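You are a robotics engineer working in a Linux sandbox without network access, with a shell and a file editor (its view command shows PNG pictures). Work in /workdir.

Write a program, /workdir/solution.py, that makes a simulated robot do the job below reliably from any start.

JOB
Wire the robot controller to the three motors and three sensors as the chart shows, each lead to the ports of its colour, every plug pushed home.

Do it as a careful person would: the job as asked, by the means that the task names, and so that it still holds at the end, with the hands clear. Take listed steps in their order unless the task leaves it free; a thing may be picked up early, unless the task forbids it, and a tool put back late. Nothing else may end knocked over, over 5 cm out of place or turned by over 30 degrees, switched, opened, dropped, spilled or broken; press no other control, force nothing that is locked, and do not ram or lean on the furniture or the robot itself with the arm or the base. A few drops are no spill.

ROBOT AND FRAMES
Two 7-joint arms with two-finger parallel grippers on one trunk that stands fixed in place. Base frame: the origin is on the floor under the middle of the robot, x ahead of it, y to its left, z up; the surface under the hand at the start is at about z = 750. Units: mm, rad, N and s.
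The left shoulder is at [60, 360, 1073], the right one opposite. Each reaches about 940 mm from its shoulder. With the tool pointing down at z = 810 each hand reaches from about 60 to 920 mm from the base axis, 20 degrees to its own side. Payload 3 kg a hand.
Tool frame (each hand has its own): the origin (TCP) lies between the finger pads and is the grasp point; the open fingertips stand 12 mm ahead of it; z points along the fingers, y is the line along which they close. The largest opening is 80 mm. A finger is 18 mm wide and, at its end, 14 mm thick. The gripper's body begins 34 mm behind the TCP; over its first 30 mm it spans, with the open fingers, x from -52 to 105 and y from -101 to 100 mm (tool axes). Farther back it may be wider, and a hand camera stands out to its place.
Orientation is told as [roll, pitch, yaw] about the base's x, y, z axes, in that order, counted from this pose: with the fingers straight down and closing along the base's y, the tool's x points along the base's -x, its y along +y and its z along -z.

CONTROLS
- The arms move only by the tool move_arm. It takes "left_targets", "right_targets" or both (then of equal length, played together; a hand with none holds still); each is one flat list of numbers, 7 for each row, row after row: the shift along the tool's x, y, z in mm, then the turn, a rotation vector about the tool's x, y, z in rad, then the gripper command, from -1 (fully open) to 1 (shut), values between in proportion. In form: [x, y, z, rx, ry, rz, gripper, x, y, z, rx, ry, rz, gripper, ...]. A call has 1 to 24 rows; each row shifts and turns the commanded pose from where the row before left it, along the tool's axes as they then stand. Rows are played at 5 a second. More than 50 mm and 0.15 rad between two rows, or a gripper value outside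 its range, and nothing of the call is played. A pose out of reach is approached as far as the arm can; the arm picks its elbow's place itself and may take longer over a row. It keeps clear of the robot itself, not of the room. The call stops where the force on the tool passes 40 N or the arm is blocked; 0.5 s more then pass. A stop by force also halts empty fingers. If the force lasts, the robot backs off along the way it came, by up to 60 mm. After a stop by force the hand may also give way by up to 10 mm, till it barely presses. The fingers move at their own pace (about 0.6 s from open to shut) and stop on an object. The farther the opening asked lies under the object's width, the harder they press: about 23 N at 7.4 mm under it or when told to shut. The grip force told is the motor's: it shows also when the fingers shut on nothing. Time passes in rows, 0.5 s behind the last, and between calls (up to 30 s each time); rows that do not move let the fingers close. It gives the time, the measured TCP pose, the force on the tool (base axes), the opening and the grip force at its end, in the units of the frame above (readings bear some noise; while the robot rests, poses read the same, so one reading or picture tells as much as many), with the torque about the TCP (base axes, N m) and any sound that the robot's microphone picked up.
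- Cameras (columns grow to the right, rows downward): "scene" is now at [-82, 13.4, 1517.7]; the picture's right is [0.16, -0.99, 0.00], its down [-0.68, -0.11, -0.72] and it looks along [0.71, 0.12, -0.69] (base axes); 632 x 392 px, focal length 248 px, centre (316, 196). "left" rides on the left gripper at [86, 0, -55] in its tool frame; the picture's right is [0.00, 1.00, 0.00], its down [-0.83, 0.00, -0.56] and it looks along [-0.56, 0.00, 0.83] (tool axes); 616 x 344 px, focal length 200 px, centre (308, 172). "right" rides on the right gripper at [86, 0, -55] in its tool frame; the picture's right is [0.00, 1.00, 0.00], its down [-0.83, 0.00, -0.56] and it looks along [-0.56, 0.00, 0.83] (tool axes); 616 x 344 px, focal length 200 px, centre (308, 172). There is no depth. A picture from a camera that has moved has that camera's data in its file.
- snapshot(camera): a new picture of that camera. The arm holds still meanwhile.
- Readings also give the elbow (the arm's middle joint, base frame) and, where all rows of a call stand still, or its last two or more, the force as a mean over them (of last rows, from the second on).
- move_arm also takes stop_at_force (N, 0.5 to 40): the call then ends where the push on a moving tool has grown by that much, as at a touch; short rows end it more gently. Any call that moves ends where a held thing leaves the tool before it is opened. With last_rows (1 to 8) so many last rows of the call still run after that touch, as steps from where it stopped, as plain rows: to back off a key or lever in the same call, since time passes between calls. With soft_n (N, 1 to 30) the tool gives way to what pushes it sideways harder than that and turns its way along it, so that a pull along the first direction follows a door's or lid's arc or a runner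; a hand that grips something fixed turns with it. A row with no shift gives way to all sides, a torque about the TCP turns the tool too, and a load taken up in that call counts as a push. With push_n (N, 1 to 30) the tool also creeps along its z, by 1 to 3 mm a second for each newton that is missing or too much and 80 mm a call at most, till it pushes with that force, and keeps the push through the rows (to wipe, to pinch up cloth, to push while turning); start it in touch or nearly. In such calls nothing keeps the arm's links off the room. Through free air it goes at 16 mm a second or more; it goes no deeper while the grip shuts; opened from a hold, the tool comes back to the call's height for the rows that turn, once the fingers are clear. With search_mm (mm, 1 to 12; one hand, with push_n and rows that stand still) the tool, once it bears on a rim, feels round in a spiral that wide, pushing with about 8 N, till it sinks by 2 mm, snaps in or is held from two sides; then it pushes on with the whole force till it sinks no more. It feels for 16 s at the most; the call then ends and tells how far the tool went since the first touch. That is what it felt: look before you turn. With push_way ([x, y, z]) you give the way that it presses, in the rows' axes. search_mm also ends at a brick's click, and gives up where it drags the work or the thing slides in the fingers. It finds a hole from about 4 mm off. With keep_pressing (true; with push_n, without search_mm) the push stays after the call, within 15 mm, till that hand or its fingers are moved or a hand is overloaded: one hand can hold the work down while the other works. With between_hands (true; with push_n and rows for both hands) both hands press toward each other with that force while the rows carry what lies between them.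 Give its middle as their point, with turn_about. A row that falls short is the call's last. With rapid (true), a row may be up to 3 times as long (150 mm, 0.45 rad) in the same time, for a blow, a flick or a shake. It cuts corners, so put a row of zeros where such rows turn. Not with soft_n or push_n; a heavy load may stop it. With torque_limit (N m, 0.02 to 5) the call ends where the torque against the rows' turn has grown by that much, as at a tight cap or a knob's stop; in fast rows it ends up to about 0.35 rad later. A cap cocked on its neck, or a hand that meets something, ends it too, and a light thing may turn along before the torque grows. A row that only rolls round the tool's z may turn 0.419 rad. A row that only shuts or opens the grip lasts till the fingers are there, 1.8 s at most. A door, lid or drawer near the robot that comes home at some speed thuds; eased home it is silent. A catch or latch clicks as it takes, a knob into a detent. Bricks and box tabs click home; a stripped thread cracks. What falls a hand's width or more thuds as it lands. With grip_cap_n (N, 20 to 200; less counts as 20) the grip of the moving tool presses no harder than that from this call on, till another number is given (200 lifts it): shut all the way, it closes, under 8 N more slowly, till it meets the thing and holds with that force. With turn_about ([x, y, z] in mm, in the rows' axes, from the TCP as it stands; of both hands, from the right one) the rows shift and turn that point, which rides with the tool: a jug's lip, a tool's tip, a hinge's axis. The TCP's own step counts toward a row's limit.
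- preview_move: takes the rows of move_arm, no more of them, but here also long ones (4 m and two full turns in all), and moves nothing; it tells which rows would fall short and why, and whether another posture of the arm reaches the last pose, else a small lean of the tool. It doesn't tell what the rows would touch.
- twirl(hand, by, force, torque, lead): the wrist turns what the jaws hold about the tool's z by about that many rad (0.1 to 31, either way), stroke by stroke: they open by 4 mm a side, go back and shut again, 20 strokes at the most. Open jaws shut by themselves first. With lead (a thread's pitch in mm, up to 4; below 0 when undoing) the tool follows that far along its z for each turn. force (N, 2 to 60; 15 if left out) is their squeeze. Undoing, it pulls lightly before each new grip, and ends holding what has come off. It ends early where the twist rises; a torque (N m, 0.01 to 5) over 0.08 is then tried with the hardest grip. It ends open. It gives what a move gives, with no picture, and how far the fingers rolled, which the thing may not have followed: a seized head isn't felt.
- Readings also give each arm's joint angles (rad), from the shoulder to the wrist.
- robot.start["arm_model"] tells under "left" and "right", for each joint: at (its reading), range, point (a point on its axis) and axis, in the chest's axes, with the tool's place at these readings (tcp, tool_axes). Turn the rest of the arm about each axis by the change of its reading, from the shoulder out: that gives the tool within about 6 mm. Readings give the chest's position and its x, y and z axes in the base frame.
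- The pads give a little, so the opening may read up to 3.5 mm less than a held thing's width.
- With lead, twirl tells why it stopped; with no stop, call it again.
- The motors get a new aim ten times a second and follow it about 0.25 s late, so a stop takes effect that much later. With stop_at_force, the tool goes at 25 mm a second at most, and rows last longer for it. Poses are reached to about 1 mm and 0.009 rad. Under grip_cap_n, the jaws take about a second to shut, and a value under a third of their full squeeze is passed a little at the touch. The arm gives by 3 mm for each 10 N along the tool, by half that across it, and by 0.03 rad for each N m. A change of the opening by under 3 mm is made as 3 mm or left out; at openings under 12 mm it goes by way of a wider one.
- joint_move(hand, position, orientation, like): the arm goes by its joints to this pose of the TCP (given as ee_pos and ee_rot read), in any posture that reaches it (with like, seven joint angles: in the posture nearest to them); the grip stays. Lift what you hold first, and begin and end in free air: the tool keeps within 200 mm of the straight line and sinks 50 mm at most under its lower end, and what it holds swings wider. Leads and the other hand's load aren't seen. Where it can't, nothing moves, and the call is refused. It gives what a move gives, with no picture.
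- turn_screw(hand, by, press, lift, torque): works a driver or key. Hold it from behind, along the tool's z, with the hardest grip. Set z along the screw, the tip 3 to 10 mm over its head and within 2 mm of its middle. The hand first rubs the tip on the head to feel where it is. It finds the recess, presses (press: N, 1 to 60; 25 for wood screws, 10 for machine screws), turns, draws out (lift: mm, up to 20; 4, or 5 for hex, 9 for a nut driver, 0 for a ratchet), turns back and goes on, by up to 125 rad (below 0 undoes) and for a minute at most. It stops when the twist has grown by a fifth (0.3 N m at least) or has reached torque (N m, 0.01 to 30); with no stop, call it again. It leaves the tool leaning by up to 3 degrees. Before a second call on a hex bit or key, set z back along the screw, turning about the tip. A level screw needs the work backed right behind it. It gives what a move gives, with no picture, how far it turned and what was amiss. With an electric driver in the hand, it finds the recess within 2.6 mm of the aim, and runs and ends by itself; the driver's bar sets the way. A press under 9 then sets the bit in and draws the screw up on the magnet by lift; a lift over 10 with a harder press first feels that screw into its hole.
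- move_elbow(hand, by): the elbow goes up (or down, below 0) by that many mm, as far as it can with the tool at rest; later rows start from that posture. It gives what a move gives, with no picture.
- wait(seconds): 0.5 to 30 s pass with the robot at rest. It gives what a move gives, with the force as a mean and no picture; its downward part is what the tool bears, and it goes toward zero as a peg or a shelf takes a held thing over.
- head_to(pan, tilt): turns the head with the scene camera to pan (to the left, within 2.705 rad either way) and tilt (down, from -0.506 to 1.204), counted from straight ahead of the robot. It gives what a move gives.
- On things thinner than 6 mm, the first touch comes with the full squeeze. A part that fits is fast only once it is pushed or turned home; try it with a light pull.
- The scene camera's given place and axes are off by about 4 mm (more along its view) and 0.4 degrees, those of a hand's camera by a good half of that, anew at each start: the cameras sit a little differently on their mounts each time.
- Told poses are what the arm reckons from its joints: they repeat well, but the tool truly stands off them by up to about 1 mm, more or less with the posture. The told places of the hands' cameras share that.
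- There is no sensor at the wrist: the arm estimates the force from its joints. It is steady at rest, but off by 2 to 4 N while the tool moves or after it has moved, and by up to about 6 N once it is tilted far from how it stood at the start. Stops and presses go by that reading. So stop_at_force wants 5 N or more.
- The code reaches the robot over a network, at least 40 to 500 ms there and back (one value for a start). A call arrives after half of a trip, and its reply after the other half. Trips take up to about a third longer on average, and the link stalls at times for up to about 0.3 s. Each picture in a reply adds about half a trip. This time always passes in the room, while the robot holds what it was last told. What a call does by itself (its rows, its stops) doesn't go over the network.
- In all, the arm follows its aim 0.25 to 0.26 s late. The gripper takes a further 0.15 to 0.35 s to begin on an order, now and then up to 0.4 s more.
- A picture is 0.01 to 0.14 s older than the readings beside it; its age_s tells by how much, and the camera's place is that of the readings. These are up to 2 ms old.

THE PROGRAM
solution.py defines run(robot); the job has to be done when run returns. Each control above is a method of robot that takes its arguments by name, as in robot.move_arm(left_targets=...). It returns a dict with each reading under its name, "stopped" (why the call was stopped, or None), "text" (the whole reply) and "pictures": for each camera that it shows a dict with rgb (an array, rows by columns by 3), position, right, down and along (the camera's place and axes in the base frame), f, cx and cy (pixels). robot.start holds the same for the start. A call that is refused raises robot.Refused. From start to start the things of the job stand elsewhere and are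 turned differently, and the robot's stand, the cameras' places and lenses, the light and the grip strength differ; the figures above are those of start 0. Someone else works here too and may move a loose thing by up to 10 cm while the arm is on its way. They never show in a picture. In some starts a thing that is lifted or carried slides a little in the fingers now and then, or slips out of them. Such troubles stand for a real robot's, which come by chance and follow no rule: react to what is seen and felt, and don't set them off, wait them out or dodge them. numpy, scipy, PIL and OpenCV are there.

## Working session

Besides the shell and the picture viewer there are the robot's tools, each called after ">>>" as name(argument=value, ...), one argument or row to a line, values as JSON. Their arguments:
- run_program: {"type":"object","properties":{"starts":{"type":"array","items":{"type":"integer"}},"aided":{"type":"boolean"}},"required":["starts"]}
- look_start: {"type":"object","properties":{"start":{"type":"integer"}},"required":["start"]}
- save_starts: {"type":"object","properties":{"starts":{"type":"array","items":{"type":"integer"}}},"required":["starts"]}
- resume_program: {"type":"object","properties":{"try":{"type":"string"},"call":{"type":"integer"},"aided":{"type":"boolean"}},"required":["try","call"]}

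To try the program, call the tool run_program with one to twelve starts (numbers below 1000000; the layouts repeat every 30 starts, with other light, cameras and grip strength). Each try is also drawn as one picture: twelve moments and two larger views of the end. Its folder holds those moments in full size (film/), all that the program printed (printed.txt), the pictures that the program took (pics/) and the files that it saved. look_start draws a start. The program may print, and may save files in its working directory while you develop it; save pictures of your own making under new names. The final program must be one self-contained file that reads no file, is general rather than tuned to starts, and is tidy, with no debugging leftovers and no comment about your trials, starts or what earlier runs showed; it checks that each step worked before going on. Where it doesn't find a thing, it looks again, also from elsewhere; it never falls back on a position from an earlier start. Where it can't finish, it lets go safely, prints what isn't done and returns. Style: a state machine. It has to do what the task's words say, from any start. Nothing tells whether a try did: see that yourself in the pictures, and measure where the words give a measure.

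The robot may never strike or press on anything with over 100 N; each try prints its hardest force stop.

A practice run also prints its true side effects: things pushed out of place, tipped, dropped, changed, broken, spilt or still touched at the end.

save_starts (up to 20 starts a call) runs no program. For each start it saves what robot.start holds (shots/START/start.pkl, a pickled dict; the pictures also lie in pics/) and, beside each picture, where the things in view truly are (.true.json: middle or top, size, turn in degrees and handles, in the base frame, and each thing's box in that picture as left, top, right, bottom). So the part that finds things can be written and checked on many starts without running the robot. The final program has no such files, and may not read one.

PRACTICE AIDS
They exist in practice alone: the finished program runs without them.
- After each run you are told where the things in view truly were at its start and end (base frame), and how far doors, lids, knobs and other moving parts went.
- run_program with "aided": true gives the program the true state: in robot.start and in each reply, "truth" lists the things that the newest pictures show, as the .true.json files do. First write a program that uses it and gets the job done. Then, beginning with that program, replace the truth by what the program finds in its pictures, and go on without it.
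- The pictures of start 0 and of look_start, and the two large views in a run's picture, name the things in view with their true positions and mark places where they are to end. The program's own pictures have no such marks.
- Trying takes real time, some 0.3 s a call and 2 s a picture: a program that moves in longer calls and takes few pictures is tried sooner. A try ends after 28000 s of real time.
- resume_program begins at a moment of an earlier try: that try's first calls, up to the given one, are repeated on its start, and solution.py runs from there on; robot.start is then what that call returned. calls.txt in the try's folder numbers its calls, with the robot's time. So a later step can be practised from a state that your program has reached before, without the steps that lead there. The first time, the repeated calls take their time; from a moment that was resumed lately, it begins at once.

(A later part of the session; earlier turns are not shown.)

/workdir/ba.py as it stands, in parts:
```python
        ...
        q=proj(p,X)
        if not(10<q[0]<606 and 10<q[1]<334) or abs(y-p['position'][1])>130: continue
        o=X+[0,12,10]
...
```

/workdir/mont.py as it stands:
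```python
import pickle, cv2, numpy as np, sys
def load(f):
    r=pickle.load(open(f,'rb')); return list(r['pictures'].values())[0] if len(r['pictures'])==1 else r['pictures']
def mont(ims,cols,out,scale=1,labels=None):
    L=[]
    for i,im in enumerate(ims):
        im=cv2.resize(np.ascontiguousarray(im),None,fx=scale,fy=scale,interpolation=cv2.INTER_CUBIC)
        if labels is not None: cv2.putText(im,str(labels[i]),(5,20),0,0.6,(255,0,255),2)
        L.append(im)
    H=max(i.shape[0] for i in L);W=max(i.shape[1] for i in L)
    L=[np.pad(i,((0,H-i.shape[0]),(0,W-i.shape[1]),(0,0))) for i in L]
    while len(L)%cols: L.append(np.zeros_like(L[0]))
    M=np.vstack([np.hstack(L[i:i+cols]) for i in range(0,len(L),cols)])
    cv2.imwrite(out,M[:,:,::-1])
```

View /workdir/v/a.png

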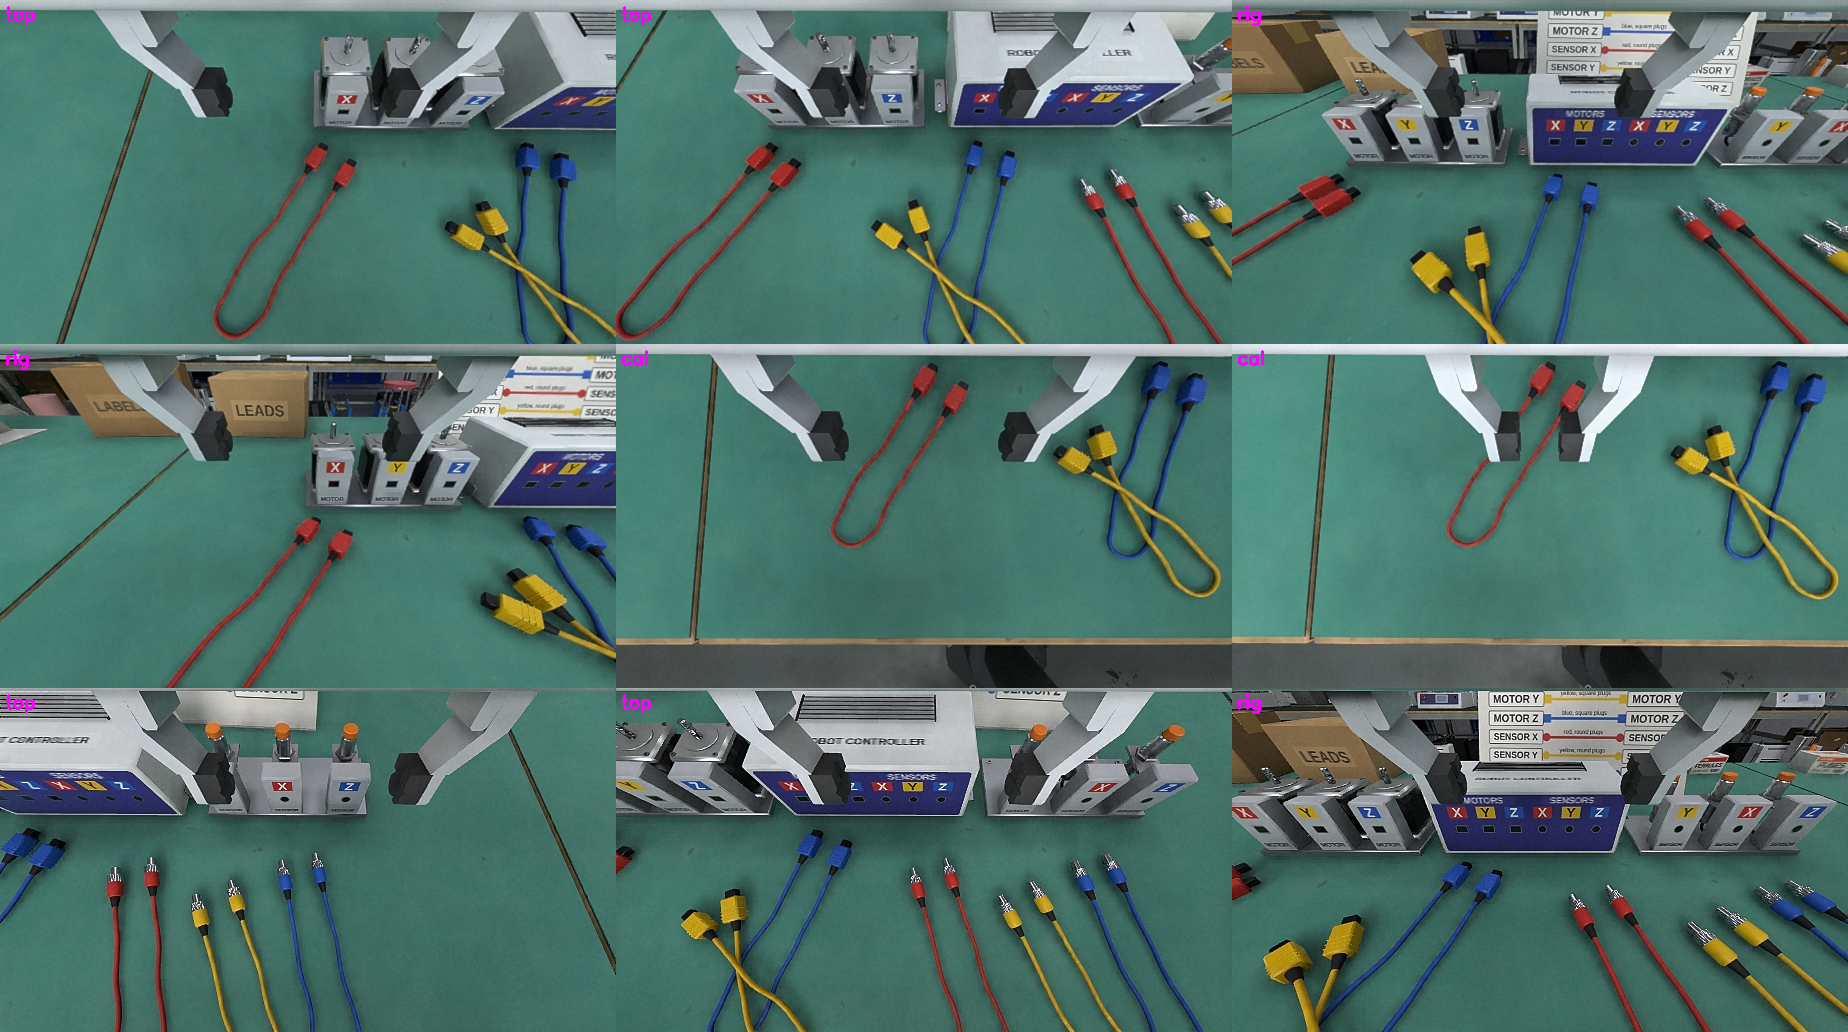

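```bash
mkdir -p /workdir/src; cd /workdir; cat > src/a_base.py <<'E'
"""Wire a robot controller to three motors and three sensors.

Lengths are mm, angles rad, poses 4 x 4 matrices in the base frame. The frame of a plug
has x toward its nose and y across its wide side; that of a port has x into it and z up.
"""
from collections import namedtuple
from dataclasses import dataclass, field
from itertools import product

import cv2
import numpy as np
from scipy.ndimage import gaussian_filter1d, uniform_filter1d
from scipy.spatial.transform import Rotation

COLOURS = ("red", "yellow", "blue")
BENCH_Z = 750.0
PORT_Z = BENCH_Z + 45.4


# ---------------------------------------------------------------- geometry

def frame(position=(0, 0, 0), turn=None):
    pose = np.eye(4)
    pose[:3, 3] = position
    if turn is not None:
        pose[:3, :3] = turn
    return pose


def euler(roll=0.0, pitch=0.0, yaw=0.0):
    return Rotation.from_euler("xyz", [roll, pitch, yaw]).as_matrix()


def twist(step):
    """The pose made of a shift (first three) and a rotation vector (last three)."""
    return frame(step[:3], Rotation.from_rotvec(step[3:]).as_matrix())


def untwist(pose):
    return np.r_[pose[:3, 3], Rotation.from_matrix(pose[:3, :3]).as_rotvec()]


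def invert(pose):
    return frame(-pose[:3, :3].T @ pose[:3, 3], pose[:3, :3].T)


def apply(pose, points):
    return np.asarray(points, float) @ pose[:3, :3].T + pose[:3, 3]


def shifted(pose, shift):
    """The pose moved along the base axes."""
    return frame(shift) @ pose


def heading(pose):
    return np.arctan2(pose[1, 0], pose[0, 0])


def ramp(value, low, high):
    return np.clip((value - low) / (high - low), 0.0, 1.0)


def box(xs, ys, zs):
    return np.array(list(product(xs, ys, zs)), float)


FINGERS_DOWN = np.diag([-1.0, 1.0, -1.0])


def hand_pose(position, yaw=0.0, lean=0.0):
    """A tool pose whose fingers lean forward from straight down."""
    return frame(position, euler(0, -lean, yaw) @ FINGERS_DOWN)


E
cat > src/b_pic.py <<'E'
# ---------------------------------------------------------------- pictures

MOUNT = frame([85.6, 0, -54.8], np.array([[0, 1, 0], [-0.8275, 0, -0.5615], [-0.5615, 0, 0.8275]]).T)
BENCH_RGB = np.array([0.6, 1.0, 0.85])


def likeness(rgb, tint):
    """From 0 to 1: how much balanced pixels look like that tint."""
    r, g, b = rgb[..., 0], rgb[..., 1], rgb[..., 2]
    top = np.maximum(np.maximum(r, g), b)
    scale = top + 0.1
    if tint == "red":
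        return ramp((r - np.maximum(g, b)) / scale, 0.12, 0.4)
    if tint == "yellow":
        return ramp(np.minimum(g - b, 2.5 * (r - 0.8 * g)) / scale, 0.2, 0.45) * ramp(g / scale, 0.45, 0.6)
    if tint == "blue":
        return ramp(np.minimum(b - g, 2.5 * (g - r)) / scale, 0.08, 0.3)
    if tint == "bench":
        return ramp(np.minimum(g - r, 4 * (g - 0.9 * b), ) / scale, 0.12, 0.25) * ramp((g - b) / scale, 0.35, 0.25)
    spread = (top - np.minimum(np.minimum(r, g), b)) / scale
    if tint == "black":
        return ramp(top, 0.85, 0.55) * ramp(spread, 0.36, 0.22)
    if tint == "hole":
        return ramp(top, 0.8, 0.4)
    raise ValueError(tint)


def finger_parts(opening):
    """Convex pieces of the two fingers, in the tool frame."""
    parts = []
    for side in (-1, 1):
        def span(near, far):
            return side * (opening / 2 + near), side * (opening / 2 + far)
        waist, knee = box((-9, 9), span(10, 16), [-7]), box((-10.5, 10.5), span(14, 28), [-24])
        parts += [box((-9, 9), span(0, 15), (-7, 12)), np.vstack([waist, knee]),
                  np.vstack([knee, box((-11, 11), span(13, 28), [-40])])]
    return parts


class Picture:
    """A picture of a hand's camera, its colours balanced on the bench top."""

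    def __init__(self, shot, mount, opening):
        told = frame(shot["position"], np.array([shot["right"], shot["down"], shot["along"]], float).T)
        self.tool = told @ invert(MOUNT)
        self.opening = opening
        self.focal = shot["f"]
        self.centre = np.array([shot["cx"], shot["cy"]]) - 0.5
        rgb = np.asarray(shot["rgb"], np.float32)[..., :3]
        r, g, b = rgb[..., 0], rgb[..., 1], rgb[..., 2]
        green = (g > 1.25 * r) & (g > 0.98 * b) & (g > 30)
        bench = np.median(rgb[green], axis=0) if green.sum() > 500 else 125 * BENCH_RGB
        self.rgb = rgb * (BENCH_RGB / bench).astype(np.float32)
        self.maps = {}
        self.set_mount(mount)

    def set_mount(self, mount):
        self.pose = self.tool @ mount
        self.view = invert(self.pose)
        self.place = self.pose[:3, 3]
        hidden = np.zeros(self.rgb.shape[:2], np.uint8)
        for part in finger_parts(self.opening) + [box((-19, 19), (-70, 70), [-34.5, -45])]:
            corners = self.project(apply(self.tool, part))
            cv2.fillConvexPoly(hidden, cv2.convexHull(np.round(corners).astype(np.int32)), 1)
        self.hidden = cv2.dilate(hidden, np.ones((5, 5), np.uint8))

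    def project(self, points):
        local = apply(self.view, points)
        return self.centre + self.focal * local[..., :2] / np.maximum(local[..., 2:], 1.0)

    @staticmethod
    def read(image, pixels):
        flat = np.asarray(pixels, np.float32).reshape(-1, 2)
        grid = np.pad(flat, ((0, -len(flat) % 256), (0, 0))).reshape(-1, 256, 2)
        values = cv2.remap(image, grid, None, cv2.INTER_LINEAR, borderMode=cv2.BORDER_REPLICATE)
        return values.reshape((-1,) + image.shape[2:])[:len(flat)].reshape(pixels.shape[:-1] + image.shape[2:])

    def tint(self, name):
        if name not in self.maps:
            self.maps[name] = likeness(self.rgb, name).astype(np.float32)
        return self.maps[name]

    def shows(self, points):
        """Which points lie in the picture and are not behind the hand."""
        pixels = self.project(points)
        size = np.array(self.rgb.shape[1::-1])
        inside = np.all((pixels > 2) & (pixels < size - 3), axis=-1)
        local = apply(invert(self.tool), points)
        between = (np.abs(local[..., 1]) < self.opening / 2 + 1.5) & (local[..., 2] > -15) & (local[..., 0] > -60)
        return inside & (between | (self.read(self.hidden, pixels) == 0))

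    def amount(self, name, points):
        return self.read(self.tint(name), self.project(points))


# ---------------------------------------------------------------- fitting shapes to edges

Part = namedtuple("Part", "points tint")
Fit = namedtuple("Fit", "pose support")
STEP_PX = 0.5


def hull_of(picture, points):
    """Indices and pixels of the outline's corners, and the outward normal of each side."""
    pixels = picture.project(points)
    order = cv2.convexHull(pixels.astype(np.float32), returnPoints=False).ravel()
    corners = pixels[order]
    sides = np.roll(corners, -1, axis=0) - corners
    lengths = np.maximum(np.linalg.norm(sides, axis=1), 1e-9)
    return order, corners, np.c_[sides[:, 1], -sides[:, 0]] / lengths[:, None], lengths


def depth_inside(hull, pixels):
    _, corners, normals, _ = hull
    return -np.max(np.einsum("nkc,kc->nk", pixels[:, None] - corners, normals), axis=1)


def outline(shape, pose, picture):
    """For each tinted part: visible points of its outline (shape frame) and their normals."""
    hulls = [hull_of(picture, apply(pose, part.points)) for part in shape]
    eye = apply(invert(pose), picture.place)
    gaps = [max(part.points[:, 0].min() - eye[0], eye[0] - part.points[:, 0].max()) for part in shape]
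    for part, (order, _, normals, lengths), gap in zip(shape, hulls, gaps):
        if part.tint is None:
            continue
        ends = np.r_[0, np.cumsum(lengths)]
        along = np.linspace(0, ends[-1], int(np.clip(ends[-1] / 1.5, 12, 90)), endpoint=False)
        side = np.searchsorted(ends, along, "right") - 1
        share = ((along - ends[side]) / lengths[side])[:, None]
        points = part.points[order[side]] * (1 - share) + part.points[np.roll(order, -1)[side]] * share
        world = apply(pose, points)
        keep = picture.shows(world)
        for hull, other_gap in zip(hulls, gaps):
            if other_gap < gap:
                keep &= depth_inside(hull, picture.project(world)) < -0.7
        if keep.any():
            yield points[keep], normals[side][keep], part.tint


def find_edges(picture, pixels, normals, tint, reach):
    """How far along each normal the tint ends (px), and how clearly."""
    offsets = np.arange(-reach - 3, reach + 3.01, STEP_PX)
    profile = picture.read(picture.rgb, pixels[:, None] + offsets[:, None] * normals[:, None])
    slope = np.linalg.norm(gaussian_filter1d(profile, 1.3, axis=1, order=1), axis=2)
    inside = uniform_filter1d(likeness(profile, tint), 3, axis=1)
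    drop = np.roll(inside, 4, axis=1) - np.roll(inside, -4, axis=1)
    peak = (slope >= np.roll(slope, 1, axis=1)) & (slope > np.roll(slope, -1, axis=1)) & (np.abs(offsets) <= reach)
    score = peak * np.maximum(drop, 0) * np.sqrt(slope / slope.max(axis=1, keepdims=True).clip(1e-6))
    best = np.argmax(score * (1 - 0.4 * (offsets / (reach + 3)) ** 2), axis=1)
    rows = np.arange(len(pixels))
    before, at, after = (slope[rows, (best + k) % len(offsets)] for k in (-1, 0, 1))
    fine = 0.5 * (before - after) / np.minimum(before - 2 * at + after, -1e-9)
    return offsets[best] + STEP_PX * np.clip(fine, -1, 1), ramp(score[rows, best], 0.15, 0.5)


def fit(shape, start, pictures, spread, reaches=(5, 4, 3, 2, 2), trace=outline, prior=None):
    """Refine a shape's pose on the edges in the pictures.

    spread: how far the pose may lie off the prior, along and about the shape's own axes.
    The support of the result is the share of its outline that lies on an edge.
    """
    pose, support = start, 0.0
    back = invert(start if prior is None else prior)
    stiffness = np.diag(1 / np.square(spread, dtype=float))
    for reach in reaches:
        slopes, misses, weights = [], [], []
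        for picture in pictures:
            for points, normals, tint in trace(shape, pose, picture):
                world = apply(pose, points)
                miss, weight = find_edges(picture, picture.project(world), normals, tint, reach)
                local = apply(picture.view, world)
                pull = np.c_[normals, -np.sum(normals * local[:, :2], axis=1) / local[:, 2]]
                pull = (pull * picture.focal / local[:, 2:]) @ (picture.view @ pose)[:3, :3]
                slopes.append(np.c_[pull, np.cross(points, pull)])
                misses.append(miss)
                weights.append(weight)
        if not slopes:
            return Fit(pose, 0.0)
        slope, miss, weight = np.vstack(slopes), np.concatenate(misses), np.concatenate(weights)
        step, off = np.zeros(6), untwist(back @ pose)
        for width in np.linspace(reach, reach / 4, 5):
            trust = weight / (1 + ((miss - slope @ step) / width) ** 2) ** 2
            step = np.linalg.solve(slope.T @ (slope * trust[:, None]) + stiffness,
                                   slope.T @ (trust * miss) - stiffness @ off)
        pose = pose @ twist(step)
        support = float(np.mean(weight * (np.abs(miss - slope @ step) < 1.0)))
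    return Fit(pose, support)


# ---------------------------------------------------------------- the hand cameras' true mounts

PAD_CORNERS = np.array([[-8.7, 10.0, -6.7], [8.7, 10.0, -6.7], [8.7, 10.0, 11.7]])


def pad_outline(_, pose, picture):
    """The straight edges of the black finger pads, in the tool frame."""
    far, top, tip = PAD_CORNERS
    inward = np.array([0, -7.0, 0])
    edges = [(far + inward, far), (far, top), (top, tip), (tip, tip + inward)]
    for side, (first, last) in product((-1, 1), edges):
        points = (np.linspace(first, last, 14)[2:-2] + [0, picture.opening / 2, 0]) * [1, side, 1]
        pixels = picture.project(apply(pose, points))
        along = (pixels[-1] - pixels[0]) / np.linalg.norm(pixels[-1] - pixels[0])
        yield points, np.tile(side * PAD_SENSE * np.array([along[1], -along[0]]), (len(points), 1)), "black"


def find_mount(picture):
    """The camera's pose on the hand, from where the finger pads show."""
    tries = [fit(None, picture.tool @ frame(MOUNT[:3, :3] @ [right, down, 0]), [picture],
                 [3, 3, 3, 0.004, 0.004, 0.004], (8, 6, 4, 3, 2, 2), pad_outline, picture.tool)
             for right, down in product((-3, 0, 3), repeat=2)]
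    best = max(tries, key=lambda result: result.support)
    return Fit(invert(best.pose) @ picture.pose, best.support)


E
cat > dev.py <<'E'
import glob, pickle, json, numpy as np, cv2
from mont import mont
def src(names=None):
    return ''.join(open(f).read() for f in sorted(glob.glob('/workdir/src/*.py')))
exec(src())
np.set_printoptions(precision=2,suppress=True,linewidth=200)
def show(pic,items,centre=None,half=(40,30),zoom=6,gam=0.8):
    """items: list of (world points, colour); crop about centre, flipped upright"""
    im=(np.clip(pic.rgb/1.9,0,1)**gam*255).astype(np.uint8)
    if centre is None: x0=y0=0; H,W=im.shape[:2]
    else:
        c=pic.project(centre).astype(int); W,H=2*half[0],2*half[1]
        x0=int(np.clip(c[0]-half[0],0,616-W)); y0=int(np.clip(c[1]-half[1],0,344-H))
    im=cv2.resize(im[y0:y0+H,x0:x0+W],None,fx=zoom,fy=zoom,interpolation=cv2.INTER_CUBIC)
    for X,col in items:
        for q in (pic.project(X).reshape(-1,2)+0.5-[x0,y0])*zoom-0.5:
            cv2.circle(im,tuple(np.round(q).astype(int).tolist()),1 if zoom>2 else 0,col,-1)
    return np.ascontiguousarray(im[::-1,::-1])
def items(shape,pose,pic,trace=None,col=(255,255,255)):
    return [(apply(pose,p),col) for p,n,t in (trace or outline)(shape,pose,pic)]
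E
cat > /tmp/t.py <<'E'
import dev; from dev import *
for sense in (1,-1):
    dev.PAD_SENSE=sense
    S=pickle.load(open('runs/010_start12/survey.pkl','rb'))
    o=S[4]; p=Picture(o['pic'],MOUNT,80); f=find_mount(p); print(sense,f.support,untwist(invert(MOUNT)@f.pose))
    if f.support>0.4: best=sense
dev.PAD_SENSE=best
ims=[]
for s in (12,25):
  S=pickle.load(open(f'runs/010_start{s}/survey.pkl','rb'))
  for o in S[4:6]:
    p=Picture(o['pic'],MOUNT,o['read'][o['hand']+'_width']); f=find_mount(p); print(f.support,untwist(invert(MOUNT)@f.pose)*[1,1,1,57,57,57])
    p.set_mount(f.pose); p.rgb[...,0]+=0.3*p.hidden
    ims.append(show(p,items(None,p.tool,p,pad_outline),apply(p.tool,[0,0,-8]),(200,60),4))
mont(ims,1,'v/a.png')
E
python3 /tmp/t.py
```

```text
1 0.0 [ 0. -0. -0.  0.  0. -0.]
-1 0.5375000238418579 [ -3.11  -3.42 -11.2   -0.    -0.    -0.  ]
0.5375000238418579 [ -3.11  -3.42 -11.2   -0.02  -0.03  -0.12]
0.73701012134552 [ -0.21  -3.7  -11.97  -0.01  -0.02  -0.06]
0.512499988079071 [ 1.85 -0.19 -2.98  0.   -0.06 -0.12]
0.75 [  1.33  -4.66 -10.84  -0.01  -0.03  -0.09]
```

View /workdir/v/a.png

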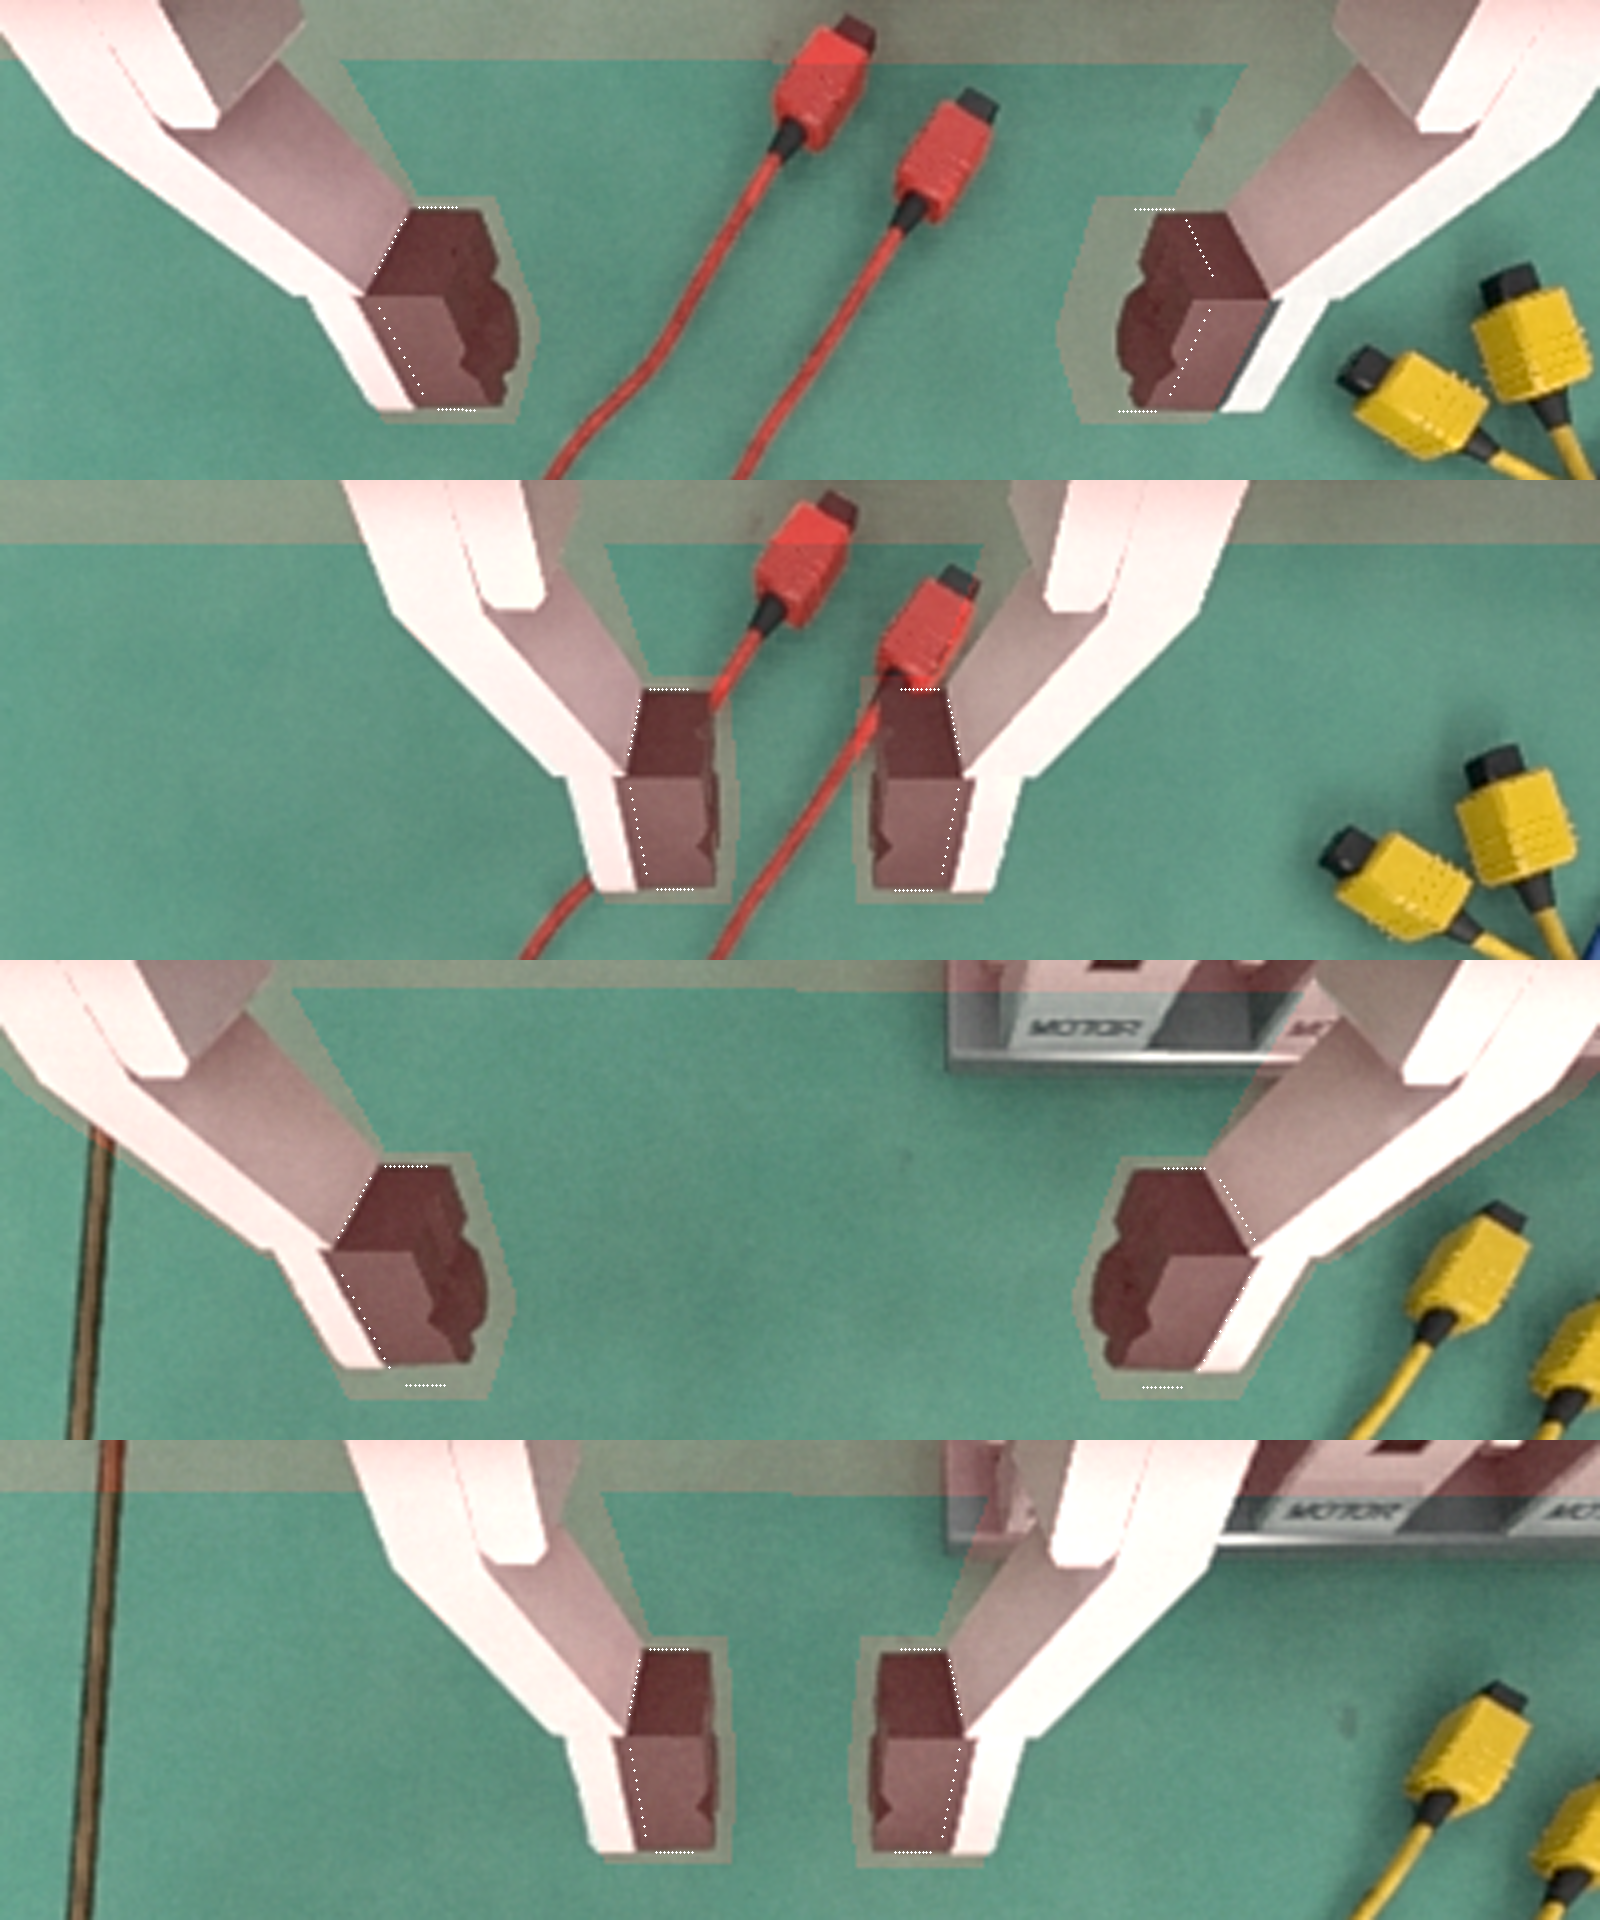

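```bash
cd /workdir; python3 - <<'E'
s=open('src/b_pic.py').read()
a=s.index('PAD_CORNERS ='); b=s.index('def find_mount')
s=s[:a]+'''PAD_EDGES = np.array([[[-8.5, 0.5, -6.5], [-8.5, 7.4, -6.5]], [[-8.5, 7.4, -6.5], [8.5, 7.6, -6.5]],
                      [[8.5, 8.6, -6.5], [8.5, 9.0, 11.0]], [[8.5, 9.0, 11.0], [8.5, 1.5, 11.0]]])


def pad_outline(_, pose, picture):
    """The straight edges of the black finger pads, in the tool frame."""
    for side, (first, last) in product((-1, 1), PAD_EDGES):
        points = (np.linspace(first, last, 14)[2:-2] + [0, picture.opening / 2, 0]) * [1, side, 1]
        pixels = picture.project(apply(pose, points))
        along = (pixels[-1] - pixels[0]) / np.linalg.norm(pixels[-1] - pixels[0])
        yield points, np.tile(side * np.array([-along[1], along[0]]), (len(points), 1)), "black"


'''+s[b:]
s=s.replace("box((-19, 19), (-70, 70), [-34.5, -45])","box((-2, 19), (-100, 100), [-42, -50])")
open('src/b_pic.py','w').write(s)
E
cat > /tmp/t.py <<'E'
import dev; from dev import *
from scipy.optimize import least_squares
from scipy.sparse import lil_matrix
cams={}
for s in (1,2,12,23,25):
  S=pickle.load(open(f'runs/010_start{s}/survey.pkl','rb'))
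  for o in S:
    if o['tag']=='cal': cams.setdefault((s,o['hand']),[]).append(Picture(o['pic'],MOUNT,o['read'][o['hand']+'_width']))
for s in range(30):
    d=pickle.load(open(f'shots/{s}/start.pkl','rb'))
    for h in ('left','right'): cams.setdefault((s,h),[]).append(Picture(d['pictures'][h],MOUNT,80))
keys=list(cams)
for it in range(3):
    obs=[];x0=[];sup=[]
    for k in keys:
        ms=[]
        for p in cams[k]:
            p.set_mount(MOUNT); f=find_mount(p); p.set_mount(f.pose); sup.append(f.support)
            if f.support<0.55: continue
            ms.append(untwist(invert(MOUNT)@f.pose))
            for j,(X,n,t) in enumerate(pad_outline(None,p.tool,p)):
                uv=p.project(apply(p.tool,X)); m,w=find_edges(p,uv,n,t,2.5)
                q=((uv+n*m[:,None])-p.centre)/p.focal
                for qq in q[w>0.7]: obs.append((keys.index(k),j%4,(-1,1)[j//4],p.opening,*qq))
        x0.append(ms[0] if ms else np.zeros(6))
    O=np.array(obs); ki=O[:,0].astype(int); ej=O[:,1].astype(int)
    E0=dev.PAD_EDGES.copy()
    def res(x):
        E=x[:24].reshape(4,2,3); C=x[24:].reshape(-1,6)
        V=np.array([invert(MOUNT@twist(c)) for c in C])[ki]
        P=E[ej].copy(); P[...,1]=(P[...,1]+O[:,3:4]/2)*O[:,2:3]
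        L=np.einsum('nij,nkj->nki',V[:,:3,:3],P)+V[:,None,:3,3]; u=L[...,:2]/L[...,2:]
        d=u[:,1]-u[:,0]; d/=np.linalg.norm(d,axis=1)[:,None]; e=O[:,4:]-u[:,0]
        return np.r_[200*(d[:,0]*e[:,1]-d[:,1]*e[:,0])/0.5,(C/[2,2,3,.004,.004,.004]).ravel(),(E-E0).ravel()/3]
    n=len(O);N=24+6*len(keys); sp=lil_matrix((n+N,N),dtype=int); sp[:n,:24]=1
    for i in range(n): sp[i,24+6*ki[i]:30+6*ki[i]]=1
    for i in range(N-24): sp[n+i,24+i]=1
    for i in range(24): sp[n+N-24+i,i]=1
    r=least_squares(res,np.r_[E0.ravel(),np.ravel(x0)],jac_sparsity=sp,loss='soft_l1',f_scale=2,x_scale='jac',max_nfev=60)
    dev.PAD_EDGES[:]=r.x[:24].reshape(4,2,3); C=r.x[24:].reshape(-1,6)*[1,1,1,57.3,57.3,57.3]
    print(np.percentile(sup,[5,50,95]),'rms',np.sqrt(np.mean((res(r.x)[:n]*.5)**2)),C.mean(0),C.std(0)); print(dev.PAD_EDGES.round(2).tolist())
for k in keys[:10]:
    for p in cams[k]:
        p.set_mount(MOUNT); f=find_mount(p); print(k,p.opening,round(f.support,2),untwist(invert(MOUNT)@f.pose)*[1,1,1,57,57,57])
E
time python3 /tmp/t.py
```

```text
[0.7  0.74 0.75] rms 0.2200052105858759 [ 0.12  0.01 -0.05 -0.   -0.02 -0.01] [1.51 1.19 2.59 0.06 0.1  0.14]
[[[-9.22, 0.53, -4.94], [-9.28, 7.43, -5.1]], [[-8.5, 7.94, -5.85], [8.5, 7.98, -5.85]], [[8.98, 9.45, -6.49], [8.66, 9.33, 11.0]], [[9.95, 8.69, 10.22], [8.6, 1.47, 10.69]]]
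[0.72 0.75 0.79] rms 0.18381173810304915 [ 0.1  -0.02 -0.02  0.   -0.01 -0.02] [1.51 1.15 2.59 0.14 0.13 0.17]
[[[-9.47, 0.52, -4.75], [-9.78, 7.41, -4.77]], [[-8.5, 7.94, -5.79], [8.5, 7.97, -5.8]], [[8.96, 9.41, -6.49], [8.75, 9.37, 11.0]], [[8.47, 8.81, 10.14], [7.8, 1.5, 10.48]]]
[0.91 1.   1.  ] rms 0.1773403734796149 [ 0.11 -0.01  0.    0.   -0.01 -0.02] [1.52 1.14 2.59 0.14 0.13 0.16]
[[[-9.68, 0.52, -4.64], [-9.81, 7.41, -4.75]], [[-8.5, 7.95, -5.78], [8.5, 7.97, -5.79]], [[8.94, 9.41, -6.49], [8.73, 9.38, 11.0]], [[8.34, 8.83, 10.23], [7.67, 1.51, 10.58]]]
(1, 'left') 80.0 1.0 [ 0.36  0.85  1.79 -0.02  0.06  0.08]
(1, 'left') 20.2 0.99 [0.43 0.68 1.39 0.   0.01 0.02]
(1, 'left') 80 1.0 [ 0.4   0.83  1.84 -0.03  0.04  0.09]
(1, 'right') 80.0 1.0 [ 1.19  2.07  2.27 -0.    0.02  0.08]
(1, 'right') 19.9 1.0 [ 1.2   2.11  2.53 -0.02  0.02  0.06]
(1, 'right') 80 1.0 [ 1.14  2.02  2.3  -0.02  0.04  0.07]
(2, 'left') 80.0 1.0 [ 3.97  0.63 -0.57  0.02  0.07  0.08]
(2, 'left') 19.5 1.0 [ 3.98  0.68 -0.32 -0.01  0.02  0.03]
(2, 'left') 80 0.96 [ 4.    0.58 -0.56  0.    0.07  0.07]
(2, 'right') 80.0 0.94 [-1.22 -0.65 -2.91  0.02 -0.03 -0.03]
(2, 'right') 19.7 1.0 [-1.31 -0.75 -3.15  0.02 -0.   -0.01]
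(2, 'right') 80 0.98 [-1.27 -0.7  -2.9   0.01 -0.01 -0.02]
(12, 'left') 80.0 1.0 [-0.17  0.69 -1.18  0.01 -0.08 -0.19]
(12, 'left') 19.8 0.96 [-0.17  0.67 -1.13  0.   -0.04 -0.1 ]
(12, 'left') 80 1.0 [-0.09  0.62 -1.18 -0.   -0.11 -0.16]
(12, 'right') 80.0 0.92 [ 1.96  1.09  1.85  0.01 -0.01 -0.06]
(12, 'right') 20.5 0.99 [ 2.    1.12  1.94  0.02 -0.01 -0.  ]
(12, 'right') 80 0.99 [ 1.93  1.05  1.89 -0.01 -0.   -0.08]
(23, 'left') 79.9 1.0 [-0.15  0.82 -2.13  0.02 -0.07 -0.15]
(23, 'left') 20.2 1.0 [-0.09  0.72 -2.3   0.   -0.02 -0.03]
(23, 'left') 80 1.0 [-0.11  0.79 -2.17  0.01 -0.08 -0.14]
(23, 'right') 79.9 1.0 [ 2.1  -3.14 -0.19  0.   -0.08 -0.08]
(23, 'right') 19.7 1.0 [ 2.11 -3.14 -0.17  0.01 -0.01 -0.01]
(23, 'right') 80 0.99 [ 2.04 -3.17 -0.22  0.   -0.04 -0.08]
(25, 'left') 80.0 1.0 [ 1.19 -0.16 -0.19  0.02 -0.07 -0.27]
(25, 'left') 19.5 1.0 [ 1.17 -0.13  0.05 -0.01 -0.04 -0.13]
(25, 'left') 80 0.98 [ 1.27 -0.25 -0.21  0.01 -0.09 -0.26]
(25, 'right') 80.0 1.0 [ 2.96  0.28  0.19  0.03 -0.    0.01]
(25, 'right') 20.3 1.0 [2.92 0.31 0.32 0.02 0.   0.01]
(25, 'right') 80 1.0 [2.93 0.25 0.23 0.02 0.02 0.01]
real	1m40.655s
user	1m39.146s
sys	0m0.531s
```

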